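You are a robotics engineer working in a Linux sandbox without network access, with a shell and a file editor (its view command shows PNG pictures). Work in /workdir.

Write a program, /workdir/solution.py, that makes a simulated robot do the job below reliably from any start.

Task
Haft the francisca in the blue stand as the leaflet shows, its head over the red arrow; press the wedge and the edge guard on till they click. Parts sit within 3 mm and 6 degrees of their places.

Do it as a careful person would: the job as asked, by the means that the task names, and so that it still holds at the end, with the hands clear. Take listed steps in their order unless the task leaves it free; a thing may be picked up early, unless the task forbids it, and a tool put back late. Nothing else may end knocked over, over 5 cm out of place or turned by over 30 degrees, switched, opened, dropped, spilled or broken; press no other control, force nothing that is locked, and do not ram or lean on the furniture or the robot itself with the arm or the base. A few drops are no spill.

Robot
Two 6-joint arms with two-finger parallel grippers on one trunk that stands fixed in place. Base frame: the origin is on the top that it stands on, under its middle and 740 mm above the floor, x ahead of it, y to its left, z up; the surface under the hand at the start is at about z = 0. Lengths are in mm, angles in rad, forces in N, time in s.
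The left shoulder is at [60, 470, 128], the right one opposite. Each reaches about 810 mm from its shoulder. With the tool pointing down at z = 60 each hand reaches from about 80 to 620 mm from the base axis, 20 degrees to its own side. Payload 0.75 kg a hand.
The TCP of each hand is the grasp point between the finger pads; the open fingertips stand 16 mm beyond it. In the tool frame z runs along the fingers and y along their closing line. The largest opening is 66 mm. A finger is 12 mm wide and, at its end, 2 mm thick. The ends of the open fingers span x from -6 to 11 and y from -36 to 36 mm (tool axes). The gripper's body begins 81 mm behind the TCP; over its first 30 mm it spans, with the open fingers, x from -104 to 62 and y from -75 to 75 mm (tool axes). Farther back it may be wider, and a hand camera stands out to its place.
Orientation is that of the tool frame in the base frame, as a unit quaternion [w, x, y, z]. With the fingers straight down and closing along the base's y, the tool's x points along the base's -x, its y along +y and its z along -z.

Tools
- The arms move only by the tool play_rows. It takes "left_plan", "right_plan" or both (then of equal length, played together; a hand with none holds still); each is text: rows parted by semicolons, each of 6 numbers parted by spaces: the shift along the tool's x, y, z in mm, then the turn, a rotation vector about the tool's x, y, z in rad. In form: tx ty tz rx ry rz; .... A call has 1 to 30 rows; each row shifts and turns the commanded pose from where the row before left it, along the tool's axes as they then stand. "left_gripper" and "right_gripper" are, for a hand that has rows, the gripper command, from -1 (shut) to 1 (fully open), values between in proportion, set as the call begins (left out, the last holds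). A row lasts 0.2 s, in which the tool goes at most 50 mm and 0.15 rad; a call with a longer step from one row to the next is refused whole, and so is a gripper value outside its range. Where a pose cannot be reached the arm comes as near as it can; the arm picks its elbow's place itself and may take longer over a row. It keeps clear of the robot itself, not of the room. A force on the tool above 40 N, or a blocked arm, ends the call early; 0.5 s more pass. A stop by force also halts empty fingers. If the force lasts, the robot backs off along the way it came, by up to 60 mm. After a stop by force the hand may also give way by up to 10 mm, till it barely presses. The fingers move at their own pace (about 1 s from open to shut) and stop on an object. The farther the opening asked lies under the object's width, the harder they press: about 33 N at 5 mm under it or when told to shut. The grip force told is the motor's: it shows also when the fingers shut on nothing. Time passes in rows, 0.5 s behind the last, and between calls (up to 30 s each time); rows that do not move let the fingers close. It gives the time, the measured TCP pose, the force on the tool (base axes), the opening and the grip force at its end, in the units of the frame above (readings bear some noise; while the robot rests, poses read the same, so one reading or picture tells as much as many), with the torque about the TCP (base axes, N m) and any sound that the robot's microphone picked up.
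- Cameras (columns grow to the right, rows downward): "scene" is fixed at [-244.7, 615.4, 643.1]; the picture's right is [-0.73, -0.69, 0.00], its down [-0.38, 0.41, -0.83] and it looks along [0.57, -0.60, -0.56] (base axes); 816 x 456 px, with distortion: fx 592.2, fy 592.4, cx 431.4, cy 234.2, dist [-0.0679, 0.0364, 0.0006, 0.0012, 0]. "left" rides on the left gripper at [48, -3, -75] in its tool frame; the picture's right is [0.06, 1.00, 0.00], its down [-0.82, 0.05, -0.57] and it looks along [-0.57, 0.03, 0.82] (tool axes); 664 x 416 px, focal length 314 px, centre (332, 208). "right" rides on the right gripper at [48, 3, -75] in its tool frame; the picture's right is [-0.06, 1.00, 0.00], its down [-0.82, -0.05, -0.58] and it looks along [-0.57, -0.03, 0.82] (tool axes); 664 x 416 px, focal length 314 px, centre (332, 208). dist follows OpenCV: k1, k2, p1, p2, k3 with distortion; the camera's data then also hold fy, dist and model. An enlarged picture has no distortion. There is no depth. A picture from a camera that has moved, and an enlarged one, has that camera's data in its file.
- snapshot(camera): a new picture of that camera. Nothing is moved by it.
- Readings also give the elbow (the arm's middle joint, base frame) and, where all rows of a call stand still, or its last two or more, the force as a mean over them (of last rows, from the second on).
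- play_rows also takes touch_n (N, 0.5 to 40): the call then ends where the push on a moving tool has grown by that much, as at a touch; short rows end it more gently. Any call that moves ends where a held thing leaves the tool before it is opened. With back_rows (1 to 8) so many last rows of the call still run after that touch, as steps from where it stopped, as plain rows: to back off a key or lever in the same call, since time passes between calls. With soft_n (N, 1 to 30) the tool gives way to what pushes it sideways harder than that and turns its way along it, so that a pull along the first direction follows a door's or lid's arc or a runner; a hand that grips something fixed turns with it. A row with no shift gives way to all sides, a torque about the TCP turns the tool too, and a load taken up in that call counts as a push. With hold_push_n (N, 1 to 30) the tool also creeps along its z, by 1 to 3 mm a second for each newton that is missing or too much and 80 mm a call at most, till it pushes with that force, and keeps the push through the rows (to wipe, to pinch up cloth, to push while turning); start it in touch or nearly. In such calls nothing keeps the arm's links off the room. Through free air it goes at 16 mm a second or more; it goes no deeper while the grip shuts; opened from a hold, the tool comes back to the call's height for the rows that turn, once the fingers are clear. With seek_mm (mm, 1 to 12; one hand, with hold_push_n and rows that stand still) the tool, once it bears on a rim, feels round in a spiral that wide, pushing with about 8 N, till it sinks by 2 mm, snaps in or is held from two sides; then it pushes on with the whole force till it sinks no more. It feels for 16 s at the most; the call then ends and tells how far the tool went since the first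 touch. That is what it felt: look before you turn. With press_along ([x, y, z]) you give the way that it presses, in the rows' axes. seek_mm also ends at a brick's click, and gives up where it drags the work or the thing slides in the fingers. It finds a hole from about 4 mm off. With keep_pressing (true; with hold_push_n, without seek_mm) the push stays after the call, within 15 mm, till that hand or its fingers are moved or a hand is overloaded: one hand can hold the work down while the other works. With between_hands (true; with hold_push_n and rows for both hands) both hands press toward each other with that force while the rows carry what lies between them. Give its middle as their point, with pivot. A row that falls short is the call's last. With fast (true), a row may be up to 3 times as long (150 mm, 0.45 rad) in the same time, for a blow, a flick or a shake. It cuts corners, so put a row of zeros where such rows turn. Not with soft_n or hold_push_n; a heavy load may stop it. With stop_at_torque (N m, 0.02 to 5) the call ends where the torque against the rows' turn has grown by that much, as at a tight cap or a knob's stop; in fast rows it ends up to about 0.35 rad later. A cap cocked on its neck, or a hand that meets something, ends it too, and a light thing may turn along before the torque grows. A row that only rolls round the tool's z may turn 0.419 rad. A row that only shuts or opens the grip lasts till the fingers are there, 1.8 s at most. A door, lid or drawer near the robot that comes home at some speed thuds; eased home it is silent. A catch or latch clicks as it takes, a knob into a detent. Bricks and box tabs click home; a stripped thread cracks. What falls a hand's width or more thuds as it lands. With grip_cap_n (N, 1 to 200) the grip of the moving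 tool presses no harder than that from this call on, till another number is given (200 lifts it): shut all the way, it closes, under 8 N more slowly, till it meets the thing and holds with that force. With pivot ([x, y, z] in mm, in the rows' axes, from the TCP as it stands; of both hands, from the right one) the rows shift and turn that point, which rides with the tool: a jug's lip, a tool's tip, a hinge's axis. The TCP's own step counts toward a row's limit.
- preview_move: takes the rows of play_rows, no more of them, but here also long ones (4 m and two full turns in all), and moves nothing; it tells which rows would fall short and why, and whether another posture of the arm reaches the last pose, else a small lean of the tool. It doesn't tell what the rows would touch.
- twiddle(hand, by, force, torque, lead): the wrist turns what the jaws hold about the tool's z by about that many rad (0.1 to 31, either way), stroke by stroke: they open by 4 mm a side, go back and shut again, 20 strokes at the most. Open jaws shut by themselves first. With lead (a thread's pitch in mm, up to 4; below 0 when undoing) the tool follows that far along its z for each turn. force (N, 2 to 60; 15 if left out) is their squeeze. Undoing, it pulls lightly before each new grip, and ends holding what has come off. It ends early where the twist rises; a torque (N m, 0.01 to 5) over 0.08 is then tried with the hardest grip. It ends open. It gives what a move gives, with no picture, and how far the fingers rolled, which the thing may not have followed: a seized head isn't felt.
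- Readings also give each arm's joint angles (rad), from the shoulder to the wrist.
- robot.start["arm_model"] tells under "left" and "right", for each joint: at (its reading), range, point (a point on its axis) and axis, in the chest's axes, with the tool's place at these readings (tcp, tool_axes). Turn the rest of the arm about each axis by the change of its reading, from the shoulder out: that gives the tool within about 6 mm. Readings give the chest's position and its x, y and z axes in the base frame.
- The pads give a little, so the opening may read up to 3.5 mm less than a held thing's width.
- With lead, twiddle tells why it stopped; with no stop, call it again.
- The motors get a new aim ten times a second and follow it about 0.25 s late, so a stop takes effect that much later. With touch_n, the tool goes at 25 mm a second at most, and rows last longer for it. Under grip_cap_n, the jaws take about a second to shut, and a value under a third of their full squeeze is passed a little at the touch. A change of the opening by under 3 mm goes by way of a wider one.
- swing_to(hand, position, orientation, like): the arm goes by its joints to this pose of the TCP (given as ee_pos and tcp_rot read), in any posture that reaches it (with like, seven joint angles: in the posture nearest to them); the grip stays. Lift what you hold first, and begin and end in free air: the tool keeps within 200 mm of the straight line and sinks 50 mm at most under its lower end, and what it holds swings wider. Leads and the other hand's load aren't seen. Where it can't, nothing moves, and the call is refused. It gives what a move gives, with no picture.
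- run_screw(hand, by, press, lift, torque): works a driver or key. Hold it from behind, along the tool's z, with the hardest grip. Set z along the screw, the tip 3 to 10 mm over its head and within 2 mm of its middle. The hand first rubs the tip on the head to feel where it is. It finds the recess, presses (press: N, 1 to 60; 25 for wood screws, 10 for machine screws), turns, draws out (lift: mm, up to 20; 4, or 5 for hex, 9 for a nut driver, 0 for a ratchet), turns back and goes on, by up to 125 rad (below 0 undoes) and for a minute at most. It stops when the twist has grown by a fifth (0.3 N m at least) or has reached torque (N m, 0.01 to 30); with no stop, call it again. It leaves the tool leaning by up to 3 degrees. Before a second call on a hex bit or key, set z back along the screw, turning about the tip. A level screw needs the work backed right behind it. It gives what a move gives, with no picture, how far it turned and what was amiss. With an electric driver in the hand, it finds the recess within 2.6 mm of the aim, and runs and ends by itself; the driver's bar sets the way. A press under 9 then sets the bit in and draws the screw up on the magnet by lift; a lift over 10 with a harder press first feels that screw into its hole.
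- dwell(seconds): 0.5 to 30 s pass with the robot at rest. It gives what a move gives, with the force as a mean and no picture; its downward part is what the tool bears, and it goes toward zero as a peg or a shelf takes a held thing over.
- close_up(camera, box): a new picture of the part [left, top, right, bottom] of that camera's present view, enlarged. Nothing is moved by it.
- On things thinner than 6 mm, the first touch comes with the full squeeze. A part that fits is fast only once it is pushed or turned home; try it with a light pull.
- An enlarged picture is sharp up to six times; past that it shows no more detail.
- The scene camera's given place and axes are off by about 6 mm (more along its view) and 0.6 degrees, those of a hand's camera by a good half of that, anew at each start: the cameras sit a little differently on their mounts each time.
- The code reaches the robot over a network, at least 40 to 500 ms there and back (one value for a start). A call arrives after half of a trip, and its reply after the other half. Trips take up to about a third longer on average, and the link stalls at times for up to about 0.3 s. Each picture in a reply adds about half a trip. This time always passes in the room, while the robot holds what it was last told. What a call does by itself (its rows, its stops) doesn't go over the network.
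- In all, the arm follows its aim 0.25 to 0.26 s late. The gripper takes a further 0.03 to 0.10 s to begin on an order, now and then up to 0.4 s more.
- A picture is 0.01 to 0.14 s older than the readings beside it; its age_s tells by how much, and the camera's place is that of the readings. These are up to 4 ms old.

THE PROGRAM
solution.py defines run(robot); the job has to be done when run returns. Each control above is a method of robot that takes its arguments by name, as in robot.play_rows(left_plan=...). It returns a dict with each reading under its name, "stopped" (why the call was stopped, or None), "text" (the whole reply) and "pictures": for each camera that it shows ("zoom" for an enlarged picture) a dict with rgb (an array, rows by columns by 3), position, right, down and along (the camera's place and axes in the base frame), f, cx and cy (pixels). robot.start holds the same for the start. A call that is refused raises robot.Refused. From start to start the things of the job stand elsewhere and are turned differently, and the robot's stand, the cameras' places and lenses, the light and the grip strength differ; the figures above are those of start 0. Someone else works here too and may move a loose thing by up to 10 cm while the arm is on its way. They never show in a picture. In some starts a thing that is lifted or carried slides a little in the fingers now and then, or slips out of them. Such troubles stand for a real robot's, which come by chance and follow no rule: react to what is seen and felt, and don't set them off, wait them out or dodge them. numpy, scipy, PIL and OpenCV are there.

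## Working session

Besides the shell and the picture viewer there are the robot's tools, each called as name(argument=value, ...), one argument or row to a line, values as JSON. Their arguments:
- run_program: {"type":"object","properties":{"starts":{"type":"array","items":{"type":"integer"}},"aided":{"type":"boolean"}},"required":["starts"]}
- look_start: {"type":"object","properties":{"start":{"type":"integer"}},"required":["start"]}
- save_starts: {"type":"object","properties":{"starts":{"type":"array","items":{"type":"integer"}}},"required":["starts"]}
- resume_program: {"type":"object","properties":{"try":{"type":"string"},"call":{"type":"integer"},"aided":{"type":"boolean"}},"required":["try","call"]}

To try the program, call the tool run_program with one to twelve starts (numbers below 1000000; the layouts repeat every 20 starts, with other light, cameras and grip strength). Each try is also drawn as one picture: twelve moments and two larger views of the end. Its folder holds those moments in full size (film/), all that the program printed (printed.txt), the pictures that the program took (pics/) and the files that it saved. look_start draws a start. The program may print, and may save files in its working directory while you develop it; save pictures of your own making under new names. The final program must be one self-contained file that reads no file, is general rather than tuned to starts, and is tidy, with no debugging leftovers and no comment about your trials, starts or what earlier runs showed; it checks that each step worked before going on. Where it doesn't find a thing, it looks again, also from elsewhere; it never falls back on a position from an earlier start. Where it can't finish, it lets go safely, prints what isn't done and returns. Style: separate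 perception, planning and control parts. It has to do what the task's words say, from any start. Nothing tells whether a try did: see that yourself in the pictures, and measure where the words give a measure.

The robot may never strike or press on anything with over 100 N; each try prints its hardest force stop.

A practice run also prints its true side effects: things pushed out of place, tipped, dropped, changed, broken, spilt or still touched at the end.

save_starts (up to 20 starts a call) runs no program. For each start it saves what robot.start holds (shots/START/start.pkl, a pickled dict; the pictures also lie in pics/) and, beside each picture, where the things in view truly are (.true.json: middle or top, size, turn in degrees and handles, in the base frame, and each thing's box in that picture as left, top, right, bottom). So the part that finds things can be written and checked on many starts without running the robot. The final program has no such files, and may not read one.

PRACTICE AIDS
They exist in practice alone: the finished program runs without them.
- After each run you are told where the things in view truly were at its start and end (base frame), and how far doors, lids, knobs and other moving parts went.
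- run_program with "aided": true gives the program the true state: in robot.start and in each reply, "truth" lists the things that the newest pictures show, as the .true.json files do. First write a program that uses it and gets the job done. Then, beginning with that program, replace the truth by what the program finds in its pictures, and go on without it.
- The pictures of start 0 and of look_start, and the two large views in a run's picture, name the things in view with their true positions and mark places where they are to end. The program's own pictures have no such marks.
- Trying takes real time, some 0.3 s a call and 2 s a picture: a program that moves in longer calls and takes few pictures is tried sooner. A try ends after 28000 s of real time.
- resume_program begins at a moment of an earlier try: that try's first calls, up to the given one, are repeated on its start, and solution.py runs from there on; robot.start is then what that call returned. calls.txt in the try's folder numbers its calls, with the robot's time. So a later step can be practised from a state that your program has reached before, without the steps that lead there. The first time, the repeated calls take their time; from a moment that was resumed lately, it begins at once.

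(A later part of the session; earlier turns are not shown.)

```bash
cd /workdir; ls; ls dev dev/src; wc -l dev/src/*.py; cat dev/src/a_geom.py dev/src/b_mesh.py
```

```text
dev
pics
runs
shots
solution.py
start0
dev:
__pycache__
bp.py
d17.pkl
dv.py
e1.py
e10.py
e11.py
e12.py
e13.py
e14.py
e15.py
e16.py
e17.py
e18.py
e19.py
e2.py
e3.py
e4.py
e5.py
e6.py
e7.py
e8.py
e9.py
ex.py
kin0.py
lag.py
lib.py
log0.py
mk.sh
mont.py
shape.py
src
t1.py
t10.py
t11.py
t12.py
t13.py
t14.py
t15.py
t16.py
t17.py
t2.pkl
t2.py
t3.py
t4.pkl
t4.py
t5.pkl
t5.py
t6.py
t7.py
t8.py
t9.py
vw.py
xp.py

dev/src:
a_geom.py
b_mesh.py
c_models.py
d_fit.py
e_world.py
f_eyes.py
g_plan.py
h_grasp.py
k_control.py
  161 dev/src/a_geom.py
   69 dev/src/b_mesh.py
  161 dev/src/c_models.py
  283 dev/src/d_fit.py
  150 dev/src/e_world.py
   58 dev/src/f_eyes.py
  132 dev/src/g_plan.py
  146 dev/src/h_grasp.py
   95 dev/src/k_control.py
 1255 total
"""Hafts the francisca: haft, ring, grip, ring, collar, head, then wedge and edge guard.

Parts of this file: geometry and kinematics, models of the things, perception, planning,
control, and the job itself. Lengths are in mm, poses are 4x4 matrices in the base frame.
"""
import copy
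import functools
import itertools

import cv2
import numpy as np
from scipy.spatial.transform import Rotation

# ======================================================================================
# Geometry and kinematics
# ======================================================================================

X, Y, Z = np.eye(3)
DEG = np.pi / 180


def unit(v):
    v = np.asarray(v, float)
    return v / max(np.linalg.norm(v), 1e-12)


def cross(a, b):
    a, b = np.asarray(a, float), np.asarray(b, float)
    return np.stack([a[..., 1] * b[..., 2] - a[..., 2] * b[..., 1],
                     a[..., 2] * b[..., 0] - a[..., 0] * b[..., 2],
                     a[..., 0] * b[..., 1] - a[..., 1] * b[..., 0]], -1)


def exp_rot(w):
    return cv2.Rodrigues(np.array(w, float))[0]


def log_rot(rot):
    return Rotation.from_matrix(rot).as_rotvec()


def axis_rot(k, a):
    i, j = (k + 1) % 3, (k + 2) % 3
    rot = np.zeros(np.shape(a) + (3, 3))
    rot[..., k, k] = 1
    rot[..., i, i] = rot[..., j, j] = np.cos(a)
    rot[..., j, i], rot[..., i, j] = np.sin(a), -np.sin(a)
    return rot


rot_x, rot_y, rot_z = (functools.partial(axis_rot, k) for k in range(3))


def angle_between(a, b):
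    return float(np.arccos(np.clip(unit(a) @ unit(b), -1, 1)))


def turn_onto(a, b):
    """The smallest rotation that takes direction a to direction b."""
    return exp_rot(unit(cross(a, b)) * angle_between(a, b))


def pose(p=(0, 0, 0), rot=np.eye(3)):
    t = np.zeros(np.broadcast_shapes(np.shape(p)[:-1], np.shape(rot)[:-2]) + (4, 4))
    t[..., :3, :3], t[..., :3, 3], t[..., 3, 3] = rot, p, 1
    return t


def inv(t):
    return np.linalg.inv(t)


def apply(t, points):
    points = np.asarray(points, float)
    if t.ndim == 2:
        return points @ t[:3, :3].T + t[:3, 3]
    return points @ np.swapaxes(t[..., :3, :3], -1, -2) + t[..., None, :3, 3]


def shifted(t, d):
    return pose(t[..., :3, 3] + d, t[..., :3, :3])


def turned(t, w, about):
    """The pose t turned by the rotation vector w about a point."""
    rot = exp_rot(w)
    return pose(about + rot @ (t[:3, 3] - about), rot @ t[:3, :3])


def step(t, d):
    """The pose t moved by a shift and a rotation vector in its own axes."""
    return t @ pose(d[:3], exp_rot(d[3:]))


def gap(a, b):
    """The step that leads from pose a to pose b."""
    d = inv(a) @ b
    return np.r_[d[:3, 3], log_rot(d[:3, :3])]


def distance(a, b):
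    d = gap(a, b)
    return np.linalg.norm(d[:3]), np.linalg.norm(d[3:])


def tool_rot(heading, pitch, roll=0.0):
    """Tool axes for fingers that point along a heading, pitched below the level."""
    return rot_z(heading) @ rot_y(np.pi / 2 + pitch) @ rot_z(roll)


HANDS = ("left", "right")
OTHER = {"left": "right", "right": "left"}
SIDE = {"left": -1.0, "right": 1.0}
SHOULDER = {"left": np.array([60.0, 470.0, 128.0]), "right": np.array([60.0, -470.0, 128.0])}
UPPER_ARM, FOREARM, HAND_LENGTH = np.array([60.0, 0.0, 300.0]), 300.0, 199.7
JOINT_LOW = np.array([-1.0, -1.0, 0.55, -2.75, 0.28, -2.85])
JOINT_HIGH = np.array([2.2, 1.15, 2.9, 2.75, 2.08, 2.85])


def arm_frames(hand, q):
    """Frames of the upper arm, the forearm and the tool for six joint angles."""
    s, q = SIDE[hand], np.moveaxis(q, -1, 0)
    upper = rot_z(s * q[0]) @ rot_y(q[1])
    elbow = SHOULDER[hand] + upper @ UPPER_ARM
    fore = upper @ rot_y(q[2])
    tool = fore @ rot_z(s * q[3]) @ rot_y(q[4]) @ rot_z(s * q[5])
    tcp = elbow + fore[..., 2] * FOREARM + tool[..., 2] * HAND_LENGTH
    return pose(SHOULDER[hand], upper), pose(elbow, fore), pose(tcp, tool)


def forward(hand, q):
    return arm_frames(hand, q)[2]


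def jacobian(hand, q):
    """Shift and turn of the tool, in the base's axes, for each joint's turn."""
    s = SIDE[hand]
    upper, fore, tool = arm_frames(hand, q)
    wrist = fore[:3, 3] + fore[:3, 2] * FOREARM
    axes = np.array([s * Z, upper[:3, 1], upper[:3, 1], s * fore[:3, 2],
                     (fore[:3, :3] @ rot_z(s * q[3]))[:, 1], s * tool[:3, 2]])
    points = np.array([upper[:3, 3], upper[:3, 3], fore[:3, 3], wrist, wrist, wrist])
    return np.vstack([cross(axes, tool[:3, 3] - points).T, axes.T])


def inverse(hand, t):
    """Joint angles for tool poses, with the wrist bent its usual way; stretched where out of reach."""
    s = SIDE[hand]
    w = t[..., :3, 3] - t[..., :3, 2] * HAND_LENGTH - SHOULDER[hand]
    heading, out = np.arctan2(w[..., 1], w[..., 0]), np.hypot(w[..., 0], w[..., 1])
    a, lean = np.linalg.norm(UPPER_ARM), np.arctan2(UPPER_ARM[0], UPPER_ARM[2])
    bend = np.arccos(np.clip(((w * w).sum(-1) - a * a - FOREARM ** 2) / (2 * a * FOREARM), -1, 1))
    lift = np.arctan2(out, w[..., 2]) - np.arctan2(FOREARM * np.sin(bend), a + FOREARM * np.cos(bend)) - lean
    m = np.swapaxes(rot_z(heading) @ rot_y(lift + bend + lean), -1, -2) @ t[..., :3, :3]
    return np.stack([s * heading, lift, bend + lean, s * np.arctan2(m[..., 1, 2], m[..., 0, 2]),
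                     np.arccos(np.clip(m[..., 2, 2], -1, 1)), s * np.arctan2(m[..., 2, 1], -m[..., 2, 0])], -1)


def joint_room(q):
    """How far the joints are from the ends of their useful ranges (rad; below 0 outside)."""
    return np.minimum(q - JOINT_LOW, JOINT_HIGH - q).min(-1)


# ======================================================================================
# Models of the things
# ======================================================================================

class Mesh:
    """Triangles of closed shells, with the edges that can show in a picture."""

    def __init__(self, *shells):
        points, faces, paints = [], [], []
        for v, f, paint in shells:
            faces.append(f + sum(len(p) for p in points))
            points.append(v)
            paints.append(np.full(len(f), paint))
        self.v, self.f, self.paint = np.vstack(points), np.vstack(faces), np.concatenate(paints)
        a, b, c = (self.v[self.f[:, i]] for i in range(3))
        normal = cross(b - a, c - a)
        self.normal = normal / np.maximum(np.linalg.norm(normal, axis=1, keepdims=True), 1e-12)
        self.offset = (self.normal * a).sum(1)
        ends = np.sort(self.f[:, [0, 1, 1, 2, 2, 0]].reshape(-1, 2), axis=1)
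        order = np.lexsort((ends[:, 1], ends[:, 0]))
        edges, sides = ends[order[::2]], (order // 3).reshape(-1, 2)
        fold = (self.normal[sides[:, 0]] * self.normal[sides[:, 1]]).sum(1)
        bent = fold < 0.99995
        self.edges, self.sides, self.sharp = edges[bent], sides[bent], fold[bent] < 0.83
        self.low, self.high = self.v.min(0), self.v.max(0)
        self.middle = (self.low + self.high) / 2
        self.radius = np.linalg.norm(self.v - self.middle, axis=1).max()


def loft(loops, paint, closed=False, place=None):
    """A shell through equally long loops of points: capped at both ends, or closed on itself."""
    n, m = len(loops[0]), len(loops)
    v = np.vstack(loops).astype(float)
    i, j = np.arange(n), (np.arange(n) + 1) % n
    faces = []
    for k in range(m if closed else m - 1):
        a, b = k * n, (k + 1) % m * n
        faces += [np.c_[a + i, a + j, b + j], np.c_[a + i, b + j, b + i]]
    if not closed:
        k, top = np.arange(1, n - 1), (m - 1) * n
        faces += [np.c_[0 * k, k + 1, k], np.c_[0 * k + top, top + k, top + k + 1]]
    f = np.vstack(faces)
    if (cross(v[f[:, 0]], v[f[:, 1]]) * v[f[:, 2]]).sum() < 0:
        f = f[:, ::-1]
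    return (v if place is None else apply(place, v)), f, paint


def oval(a, b, z, n=32):
    t = np.arange(n) * 2 * np.pi / n
    return np.c_[a * np.cos(t), b * np.sin(t), np.full(n, float(z))]


def prism(outline, z0, z1, paint, place=None):
    outline = np.array(outline, float)
    return loft([np.c_[outline, np.full(len(outline), float(z))] for z in (z0, z1)], paint, place=place)


def box(x0, x1, y0, y1, z0, z1, paint, place=None):
    return prism([(x0, y0), (x1, y0), (x1, y1), (x0, y1)], z0, z1, paint, place)


def turned_shell(profile, paint, closed=False, place=None, n=32):
    """A shell of oval sections, each given as its two half-axes and its height."""
    return loft([oval(a, b, z, n) for a, b, z in profile], paint, closed, place)


OTHER_PAINT, WOOD, WALNUT, BLUE, RED, BRASS, COPPER, LEATHER, STEEL, BLACK = range(10)
```

```bash
cd /workdir; cat dev/src/c_models.py dev/src/d_fit.py
```

```text
# The fixtures' frame has its origin on the table under the socket; the arrow points along -y.
# The parts' frames have z along the haft and x along the oval's long axis, toward the edge.

def stand_mesh():
    arrow = [(0, -101.1), (17, -76.4), (5.9, -76.4), (5.9, -43), (-5.9, -43), (-5.9, -76.4), (-17, -76.4)]
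    bolts = [turned_shell([(7.2, 7.2, 8), (7.2, 7.2, 12.8)], STEEL, place=pose((x, y, 0)), n=6)
             for x in (-37, 37) for y in (-102, 47)]
    socket = turned_shell([(21.3, 25.8, 8), (21.3, 25.8, 15.8), (15.7, 20.3, 15.8), (14.7, 19.2, 8.1)], BLUE, True)
    return Mesh(box(-50, 50, -115, 60, 0, 8, BLUE), socket, prism(arrow, 8, 8.1, RED), *bolts)


def cradle_mesh():
    blocks = [box(x0, x1, y - 7.5, y + 7.5, z0, z1, WALNUT) for y in (-80, 85)
              for x0, x1, z0, z1 in ((-144, -96, 4, 13), (-144, -139.6, 13, 20.5), (-100.4, -96, 13, 20.5))]
    return Mesh(box(-144, -96, -114.5, 92, 0, 4, WALNUT), *blocks)


def haft_mesh():
    profile = [(16, 11.4, 0), (18, 13.4, 3.2), (18, 13.4, 68), (15, 10.9, 68), (15, 10.9, 235.5),
               (12.5, 8.5, 235.5), (12.5, 8.5, 306.8), (10.3, 6.3, 312)]
    return Mesh(turned_shell(profile, WOOD, n=40))


def head_mesh():
    sections = []
    for x, low, high in ((17, 2.9, 34.5), (36, 11.4, 36.3), (55, 15.3, 43.5), (75, 14.3, 55.4),
                         (96, 6.8, 69.8), (116.5, -2.2, 80.2)):
        xs = np.array([116.5, 120.1, 121.4, 120.1, 116.5]) if x > 100 else np.full(5, x)
        zs, half = np.linspace(low, high, 5), 7.9 - 0.062 * (xs - 17)
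        sections.append(np.vstack([np.c_[xs, -half, zs], np.c_[xs, half, zs][::-1]]))
    eye = turned_shell([(19.7, 13.7, 0), (19.7, 13.7, 37.6), (14, 9.8, 37.6), (14, 9.8, 0)], STEEL, True)
    return Mesh(eye, box(-23, -17, -7.9, 7.9, 1.8, 36, STEEL), loft(sections, STEEL))


def tube_mesh(a, b, inner_a, inner_b, length, paint):
    h = length / 2
    return Mesh(turned_shell([(a, b, -h), (a, b, h), (inner_a, inner_b, h), (inner_a, inner_b, -h)], paint, True, n=36))


def slab(x0, x1, y0, y1, z):
    return np.array([(x0, y0, z), (x1, y0, z), (x1, y1, z), (x0, y1, z)], float)


def guard_mesh():
    cheeks = [box(-49, 49, s * 4.2, s * 7.45, -13.6, 7, RED) for s in (1, -1)]
    ends = [box(s * 44.6, s * 48.8, -4.2, 4.2, -11.8, 7, RED) for s in (1, -1)]
    spine = [slab(-a, a, -b, b, z) for a, b, z in ((48.8, 7.2, 7), (48.8, 7.2, 12.2), (47.9, 6.3, 13.4))]
    return Mesh(*cheeks, *ends, loft(spine, RED))


def finger_mesh(side, sections):
    return Mesh(loft([slab(x0, x1, side * y0, side * y1, z) for x0, x1, y0, y1, z in sections], BLACK))


FIXTURES = {
    "stand": stand_mesh(),
    "left board": Mesh(box(-70, 80, 140, 340, 0, 10, WALNUT),
                       turned_shell([(8, 11.5, 10), (8, 11.5, 24)], WALNUT, place=pose((45, 290.5, 0)), n=16)),
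    "right board": Mesh(box(-90, 80, -405, -215, 0, 10, WALNUT), box(-62, -38, -275, -235, 10, 23.6, WALNUT),
                        turned_shell([(13.8, 18, 10), (13.8, 18, 34.3)], WALNUT, place=pose((35, -255, 0)), n=24)),
    "cradle": cradle_mesh(),
}
MESHES = {
    "haft": haft_mesh(),
    "ring": tube_mesh(18.7, 14.7, 16.2, 12.2, 14, BRASS),
    "grip": tube_mesh(18.5, 14.6, 16.3, 12.4, 90, LEATHER),
    "collar": tube_mesh(16.5, 12.4, 13.6, 9.4, 28, COPPER),
    "head": head_mesh(),
    "wedge": Mesh(loft([slab(-10, 10, -0.8, 0.8, 0), slab(-10, 10, -3.5, 3.5, 43)], WALNUT)),
    "guard": guard_mesh(),
}
FINGER_TIPS = [finger_mesh(s, [(-1, 8.8, 0, 1.3, 16), (-16, 19.3, 3.4, 21.7, -34)]) for s in (1, -1)]
FINGER_ROOTS = [finger_mesh(s, [(-16, 20, 2.5, 21, -30), (-22, 29, 2.5, 24, -41), (-26, 32, 2.5, 26, -49),
                                (-26, 30, 2.5, 26, -57), (-20, 23, 2.5, 26, -62), (-20, 23, 2.5, 26, -81)])
                for s in (1, -1)]


class Solid:
    """A box, with its four edges along z rounded, that stands for a thing in tests of clearance."""

    def __init__(self, x0, x1, y0, y1, z0, z1, rounding=0.0, place=pose()):
        self.t = place @ pose(((x0 + x1) / 2, (y0 + y1) / 2, (z0 + z1) / 2))
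        self.half, self.rounding = np.abs([x1 - x0, y1 - y0, z1 - z0]) / 2, rounding

    def moved(self, t):
        other = copy.copy(self)
        other.t = t @ self.t
        return other

    def distance(self, points):
        d = np.abs((points - self.t[:3, 3]) @ self.t[:3, :3]) - self.half
        flat = d[:, :2] + self.rounding
        side = np.hypot(*np.maximum(flat, 0).T) + np.minimum(flat.max(1), 0) - self.rounding
        return np.hypot(np.maximum(side, 0), np.maximum(d[:, 2], 0)) + np.minimum(np.maximum(side, d[:, 2]), 0)

    def surface(self, spacing):
        """Points spread over the solid's faces."""
        grid = np.array(list(itertools.product(*(np.linspace(-h, h, int(2 * h / spacing) + 2) for h in self.half))))
        grid = grid[np.isclose(np.abs(grid), self.half).any(1)]
        core = np.clip(grid[:, :2], self.rounding - self.half[:2], self.half[:2] - self.rounding)
        out = np.linalg.norm(grid[:, :2] - core, axis=1, keepdims=True)
        grid[:, :2] = core + (grid[:, :2] - core) * np.minimum(self.rounding / np.maximum(out, 1e-9), 1)
        return apply(self.t, grid)

    def shell(self):
        a, b, h = self.half
        if self.rounding:
            return turned_shell([(a, b, -h), (a, b, h)], BLACK, place=self.t, n=12)
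        return box(-a, a, -b, b, -h, h, BLACK, self.t)


def rod(a, b, z0, z1, place=pose()):
    return Solid(-a, a, -b, b, z0, z1, min(a, b), place)


SOLIDS = {
    "haft": [rod(18, 13.4, 0, 68), rod(15, 10.9, 68, 235.5), rod(12.5, 8.5, 235.5, 312)],
    "ring": [rod(18.7, 14.7, -7, 7)],
    "grip": [rod(18.5, 14.6, -45, 45)],
    "collar": [rod(16.5, 12.4, -14, 14)],
    "head": [Solid(-23, 19.7, -13.7, 13.7, 0, 37.6, 12), Solid(17, 56, -7, 7, 8, 42), Solid(55, 90, -5, 5, 11, 62),
             Solid(88, 121, -3, 3, -2, 80)],
    "wedge": [Solid(-10, 10, -3.2, 3.2, 0, 43)],
    "guard": [Solid(-49, 49, -7.4, 7.4, -13.7, 13.7)],
}
HALF_TURNS = [pose(), pose(rot=rot_z(np.pi)), pose(rot=rot_x(np.pi)), pose(rot=rot_y(np.pi))]
SYMMETRIES = {"haft": HALF_TURNS[:2], "ring": HALF_TURNS, "grip": HALF_TURNS, "collar": HALF_TURNS,
              "head": HALF_TURNS[:1], "wedge": HALF_TURNS[:2], "guard": HALF_TURNS[:2]}
FIXTURE_SOLIDS = [
    Solid(-50, 50, -115, 60, -20, 8), rod(21.3, 25.8, 0, 15.8),
    *(rod(7, 7, 0, 12.8, pose((x, y, 0))) for x in (-37, 37) for y in (-102, 47)),
    Solid(-70, 80, 140, 340, -20, 10), rod(8, 11.5, 0, 24, pose((45, 290.5, 0))),
    Solid(-90, 80, -405, -215, -20, 10), Solid(-62, -38, -275, -235, 0, 23.6), rod(13.8, 18, 0, 34.3, pose((35, -255, 0))),
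    Solid(-144, -96, -114.5, 92, -20, 4), Solid(-144, -96, -87.5, -72.5, 0, 20.5), Solid(-144, -96, 77.5, 92.5, 0, 20.5),
]
PLACES = {"haft": pose((-120, 130, 25), rot_x(np.pi / 2) @ rot_z(0.21)),
          "head": pose((35, -255, 34.5), rot_z(-np.pi / 2)), "wedge": pose((-50, -255, 10), rot_z(-np.pi / 2))}

PANEL = pose((0, -96.4, 6.1), rot_x(-0.522))
LEAFLET = Mesh(box(-211, 211, 0, 1, 0, 293.5, OTHER_PAINT, PANEL))
LEAFLET_SOLIDS = [Solid(-211, 211, 0, 40, -7, 294, place=PANEL), Solid(-211, 211, -60, 97, 0, 60),
                  Solid(-211, 211, 20, 97, 0, 200)]

TABLE = Solid(-900, 1500, -1500, 1500, -400, 0)
WALLS = [Solid(690, 1500, -1500, 1500, 0, 1500), Solid(-900, 1500, -1500, -622, 0, 1500),
         Solid(-900, 1500, 622, 1500, 0, 1500)]
TRUNK = [rod(43, 43, 0, 40), rod(36, 36, 40, 100), rod(24, 24, 0, 700, pose((-3, 0, 103), rot_y(-19 * DEG)))]
ARM_BASES = [solid.moved(pose(SHOULDER[hand] * [1, 1, 0])) for hand in HANDS
             for solid in (rod(116, 116, 0, 14), rod(72, 72, 0, 80), Solid(-205, 0, -60, 60, 0, 58))]

UPPER_ARM_SOLIDS = [Solid(-32, 32, -50, 50, -45, 70), Solid(-18, 18, -19, 19, 70, 250), Solid(-22, 75, -38, 38, 250, 322)]
FOREARM_SOLIDS = [Solid(-22, 22, -38, 38, -20, 70), Solid(-20, 20, -24, 24, 70, 230), Solid(-30, 30, -36, 36, 230, 320)]
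GRIPPER_SOLIDS = [Solid(-28, 30, -75, 75, -108, -81), Solid(-32, 32, -32, 32, -200, -108),
                  Solid(-104, -55, -26, 26, -147, -100, 8), Solid(-55, -30, -15, 15, -150, -115),
                  Solid(30, 64, -13, 13, -93, -69)]
LINK_SOLIDS = (UPPER_ARM_SOLIDS, FOREARM_SOLIDS, GRIPPER_SOLIDS)
LINK_MESHES = [Mesh(*(solid.shell() for solid in solids)) for solids in LINK_SOLIDS]
TRUNK_MESH = Mesh(*(solid.shell() for solid in TRUNK + ARM_BASES))
OPEN = 66.0


# ======================================================================================
# Perception: fitting the models to the edges in pictures
# ======================================================================================

class Node:
    """A pose in a chain of poses, with a Gaussian prior in its own axes."""

    def __init__(self, t, mm=1.0, deg=1.0):
        self.t = t.copy()
        self.expect(t, mm, deg)

    def expect(self, t, mm, deg):
        self.prior = t.copy()
        self.info = np.diag(1 / np.r_[np.ones(3) * mm, np.ones(3) * deg * DEG] ** 2)


def chain_pose(chain):
    t = np.eye(4)
    for node in chain:
        t = t @ node.t
    return t


class Body:
    """A mesh at the end of a chain of nodes."""

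    def __init__(self, mesh, *chain):
        self.mesh, self.chain = mesh, list(chain)

    @property
    def t(self):
        return chain_pose(self.chain)


class View:
    """A picture without distortion, its camera's chain of nodes, and what blocks the sight."""

    def __init__(self, picture, chain, blockers=()):
        rgb = picture["rgb"]
        self.f, self.centre = float(picture["f"]), np.array([picture["cx"], picture["cy"]], float) - 0.5
        self.blind = np.zeros(rgb.shape[:2], bool)
        if "dist" in picture:
            k = np.array([[self.f, 0, self.centre[0]], [0, picture["fy"], self.centre[1]], [0, 0, 1]])
            new = k.copy()
            new[1, 1] = self.f
            rgb = cv2.undistort(rgb, k, np.array(picture["dist"], float), None, new)
        self.rgb, self.size = rgb, np.array(rgb.shape[1::-1])
        self.smooth = cv2.GaussianBlur(rgb.astype(np.float32), (0, 0), 0.8)
        self.chain, self.blockers = list(chain), list(blockers)

    @property
    def t(self):
        return chain_pose(self.chain)

    def pixels(self, local):
        return local[..., :2] / np.maximum(local[..., 2:], 1.0) * self.f + self.centre

    def project(self, points):
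        local = apply(inv(self.t), points)
        return self.pixels(local), local[..., 2]

    def rays(self, pixels):
        local = (np.asarray(pixels, float) - self.centre) / self.f
        return np.concatenate([local, np.ones_like(local[..., :1])], -1) @ self.t[:3, :3].T

    def on_level(self, pixels, z):
        d, origin = self.rays(pixels), self.t[:3, 3]
        return origin + d * ((z - origin[2]) / np.minimum(d[..., 2], -1e-3))[..., None]

    def inside(self, pixels, border=0):
        return ((pixels >= border) & (pixels <= self.size - 1 - border)).all(-1)

    def may_show(self, body):
        pixel, depth = self.project(apply(body.t, body.mesh.middle))
        if depth < body.mesh.radius * 1.2:
            return depth > -body.mesh.radius
        return bool(self.inside(pixel, -1.5 * self.f * body.mesh.radius / (depth - body.mesh.radius)))

    def facing(self, body):
        """A body's points in the camera's axes, and which of its triangles face the camera."""
        rel = inv(self.t) @ body.t
        return apply(rel, body.mesh.v), body.mesh.normal @ inv(rel)[:3, 3] > body.mesh.offset

    def triangles(self, bodies):
        found = [np.zeros((0, 3, 3))]
        for body in bodies:
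            if self.may_show(body):
                local, front = self.facing(body)
                found.append(local[body.mesh.f[front]])
        return np.vstack(found)


def hidden(points, triangles, slack=1.0):
    """Which points (camera axes) lie more than slack behind one of the triangles."""
    if not len(points) or not len(triangles):
        return np.zeros(len(points), bool)
    flat = points[:, :2] / points[:, 2:]
    depth = triangles[:, :, 2]
    corner = triangles[:, :, :2] / np.maximum(depth, 1.0)[:, :, None]
    near = (depth.max(1) > 0) & (depth.min(1) < points[:, 2].max())
    near &= (depth.min(1) < 1) | ((corner.max(1) > flat.min(0)) & (corner.min(1) < flat.max(0))).all(1)
    a, b, c = (triangles[near, i] for i in range(3))
    sides = [cross(b, a), cross(c, b), cross(a, c)]
    rays = (points / np.linalg.norm(points, axis=1, keepdims=True)).astype(np.float32)
    within = rays @ sides[0].T.astype(np.float32) >= 0
    for side in sides[1:]:
        within &= rays @ side.T.astype(np.float32) >= 0
    i, k = np.nonzero(within)
    normal = sum(sides)[k]
    reach = (normal * a[k]).sum(1) / np.maximum((normal * rays[i]).sum(1), 1e-9)
    out = np.zeros(len(points), bool)
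    out[i[reach < np.linalg.norm(points[i], axis=1) - slack]] = True
    return out


def edge_points(view, body, triangles, count):
    """Points on a body's visible edges (camera axes), their normals in the picture, their spacing."""
    mesh = body.mesh
    local, front = view.facing(body)
    fronts = front[mesh.sides].sum(1)
    edges = mesh.edges[(fronts == 1) | (fronts == 2) & mesh.sharp]
    edges = edges[(local[edges, 2] > 10).all(1)]
    a, b = local[edges[:, 0]], local[edges[:, 1]]
    pa, pb = view.pixels(a), view.pixels(b)
    keep = ((np.maximum(pa, pb) > 0) & (np.minimum(pa, pb) < view.size)).all(1)
    a, b, along = a[keep], b[keep], (pb - pa)[keep]
    length = np.linalg.norm(along, axis=1) + 1e-9
    total = np.minimum(length, view.size[0]).sum()
    if total < 10:
        return np.zeros((0, 3)), np.zeros((0, 2)), 1.0
    spacing = max(total / count, 2.5)
    ends = np.cumsum(length)
    at = np.arange(spacing / 2, ends[-1], spacing)
    k = np.searchsorted(ends, at)
    share = ((ends[k] - at) / length[k])[:, None]
    points = a[k] * share + b[k] * (1 - share)
    normals = along[k][:, ::-1] * [1, -1] / length[k, None]
    pixels = view.pixels(points)
    seen = view.inside(pixels, 3)
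    at = np.rint(pixels[seen]).astype(int)
    seen[seen] = ~view.blind[at[:, 1], at[:, 0]]
    seen[seen] = ~hidden(points[seen], triangles)
    return points[seen], normals[seen], spacing


def edge_peaks(view, pixels, normals, reach, keep=4):
    """Offsets along the normals, and strengths (0 to 1), of the picture's edges near these pixels."""
    stride = max(1.0, reach / 30)
    offsets = np.arange(-np.ceil(reach / stride) - 2, np.ceil(reach / stride) + 3) * stride
    line = pixels[:, None] + normals[:, None] * offsets[None, :, None]
    profile = 0
    for side in (-2.0, 0.0, 2.0):
        at = (line + normals[:, None, ::-1] * [side, -side]).astype(np.float32)
        profile = profile + cv2.remap(view.smooth, at, None, cv2.INTER_LINEAR, borderMode=cv2.BORDER_REPLICATE) / 3
    slope = np.linalg.norm(profile[:, 2:] - profile[:, :-2], axis=2) / 2
    slope *= 80 / (30 + profile[:, 1:-1].mean(2))
    before, mid, after = slope[:, :-2], slope[:, 1:-1], slope[:, 2:]
    power = np.where((mid >= before) & (mid > after), mid ** 2 / (mid ** 2 + 9.0), 0)
    fine = offsets[2:-2] + stride * np.clip((after - before) / (2 * (2 * mid - before - after) + 1e-6), -0.5, 0.5)
    best = np.argsort(-power, axis=1)[:, :keep]
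    return np.take_along_axis(fine, best, 1), np.take_along_axis(power, best, 1)


class Match:
    """The edges of one body in one view, with how they move with the free nodes."""

    def __init__(self, view, body, triangles, free, reach_mm, count):
        self.view, self.body = view, body
        self.points, self.normals, spacing = edge_points(view, body, triangles, count)
        self.count = len(self.points)
        if not self.count:
            return
        p, n = self.points, self.normals
        self.scale = view.f / np.median(p[:, 2])
        self.reach = float(np.clip(reach_mm * self.scale, 3, 90))
        self.offsets, self.power = edge_peaks(view, view.pixels(p), n, self.reach)
        self.noise = 0.5 + 0.06 * self.scale
        self.weight = min(1.0, spacing / 25) / (0.35 ** 2 + (0.12 * self.scale) ** 2)
        camera = view.t
        pull = np.c_[n, -(n * p[:, :2]).sum(1) / p[:, 2]] * (view.f / p[:, 2:]) @ camera[:3, :3].T
        world = apply(camera, p)
        self.jac = np.zeros((self.count, 6 * len(free)))
        for sign, chain in ((1, body.chain), (-1, view.chain)):
            frame = np.eye(4)
            for node in chain:
                frame = frame @ node.t
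                if node in free:
                    k, g = 6 * free.index(node), pull @ frame[:3, :3]
                    self.jac[:, k:k + 6] += sign * np.c_[g, cross(apply(inv(frame), world), g)]

    def assign(self, change, width):
        """Each point's wanted offset and how sure that is, for a tolerance from 1 (wide) to 0 (tight)."""
        sigma = self.noise * (max(self.reach / 2, self.noise) / self.noise) ** width
        miss = (self.offsets - (self.jac @ change)[:, None]) / sigma
        like = self.power * np.exp(-0.5 * miss ** 2)
        total = like.sum(1)
        self.support = like.max(1)
        return (like * self.offsets).sum(1) / (total + 1e-9), total / (total + 0.25) * (self.noise / sigma) ** 0.7


class Fit:
    """Moves the free nodes so that the bodies' edges fall on the edges in the views."""

    def __init__(self, views, bodies, free, reaches=(6, 3, 1.2), others=(), count=260):
        self.free = free = list(free)
        for reach in reaches:
            self.matches = []
            for view in views:
                triangles = view.triangles(dict.fromkeys([*bodies, *others, *view.blockers]))
                found = [Match(view, b, triangles, free, reach, count) for b in bodies if view.may_show(b)]
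                self.matches += [m for m in found if m.count]
            prior = np.zeros((6 * len(free),) * 2)
            for k, node in enumerate(free):
                prior[6 * k:6 * k + 6, 6 * k:6 * k + 6] = node.info
            home = np.concatenate([gap(node.t, node.prior) for node in free] + [[]])
            change = np.zeros(len(home))
            for width in (1, 0.85, 0.7, 0.55, 0.4, 0.25, 0.1, 0, 0):
                self.info, pull = prior.copy(), prior @ home
                for m in self.matches:
                    want, sure = m.assign(change, width)
                    weighted = m.jac.T * (sure * m.weight)
                    self.info += weighted @ m.jac
                    pull = pull + weighted @ want
                change = np.linalg.solve(self.info, pull)
            for k, node in enumerate(free):
                node.t = step(node.t, change[6 * k:6 * k + 6])

    def support(self, body=None, view=None):
        """The share of the expected edges that the pictures bear out."""
        parts = [m.support for m in self.matches if body in (None, m.body) and view in (None, m.view)]
        return float(np.concatenate(parts).mean()) if parts else 0.0

    def seen(self, body=None, view=None):
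        return sum(m.count for m in self.matches if body in (None, m.body) and view in (None, m.view))

    def covariance(self, node):
        k = 6 * self.free.index(node)
        return np.linalg.inv(self.info)[k:k + 6, k:k + 6]


def edge_maps(view, shrink):
    """How strong the picture's edges are in each of eight directions, at a reduced size."""
    small = cv2.resize(view.smooth, None, fx=1 / shrink, fy=1 / shrink, interpolation=cv2.INTER_AREA)
    gx, gy = (cv2.Sobel(small, cv2.CV_32F, *d) / 8 for d in ((1, 0), (0, 1)))
    gain = (80 / (30 + small.mean(2))) ** 2
    xx, xy, yy = ((a * b).sum(2) * gain for a, b in ((gx, gx), (gx, gy), (gy, gy)))
    maps = []
    for a in np.arange(8) * np.pi / 8:
        across = np.cos(a) ** 2 * xx + np.sin(2 * a) * xy + np.sin(a) ** 2 * yy
        strength = np.maximum(across - 3 * (xx + yy - across), 0)
        strength = cv2.dilate((strength / (strength + 12)).astype(np.float32), np.ones((2, 2)))
        maps.append(cv2.GaussianBlur(strength, (0, 0), 0.8))
    return np.array(maps)


def best_shift(view, bodies, span, rolls=(0.0,), others=(), shrink=2.0):
    """The shift (pixels) and roll of the picture that lay the bodies' edges best on its edges."""
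    triangles = view.triangles(dict.fromkeys([*bodies, *others, *view.blockers]))
    blind, view.blind = view.blind, np.zeros_like(view.blind)
    found = [edge_points(view, b, triangles, 200) for b in bodies if view.may_show(b)]
    view.blind = blind
    if sum(len(f[0]) for f in found) < 20:
        return np.zeros(2), 0.0, 0.0
    pixels = view.pixels(np.vstack([f[0] for f in found])) - view.centre
    normals = np.vstack([f[1] for f in found])
    n = int(np.ceil(span / shrink))
    maps = edge_maps(view, shrink)
    maps[:, cv2.resize(blind.astype(np.uint8), maps.shape[:0:-1], interpolation=cv2.INTER_NEAREST) > 0] = 0.2
    maps = np.pad(maps, ((0, 0), (2 * n, 2 * n), (2 * n, 2 * n)), constant_values=0.2)
    grid = np.arange(-n, n + 1)
    doubt = 0.04 * (grid[:, None] ** 2 + grid ** 2) / n ** 2
    best = (np.zeros(2), 0.0, -1.0)
    for roll in rolls:
        at = np.rint((pixels @ rot_z(roll)[:2, :2].T + view.centre + 0.5) / shrink - 0.5).astype(int) + n
        at = np.clip(at, 0, np.array(maps.shape[:0:-1]) - 2 * n - 1)
        bins = np.rint((np.arctan2(normals[:, 1], normals[:, 0]) + roll) * 8 / np.pi).astype(int) % 8
        score = sum(maps[k, v:v + 2 * n + 1, u:u + 2 * n + 1] for k, (u, v) in zip(bins, at)) / len(at) - doubt
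        v, u = np.unravel_index(score.argmax(), score.shape)
        if score[v, u] > best[2]:
            best = (np.array([u - n, v - n]) * shrink, roll, float(score[v, u]))
    return best
```

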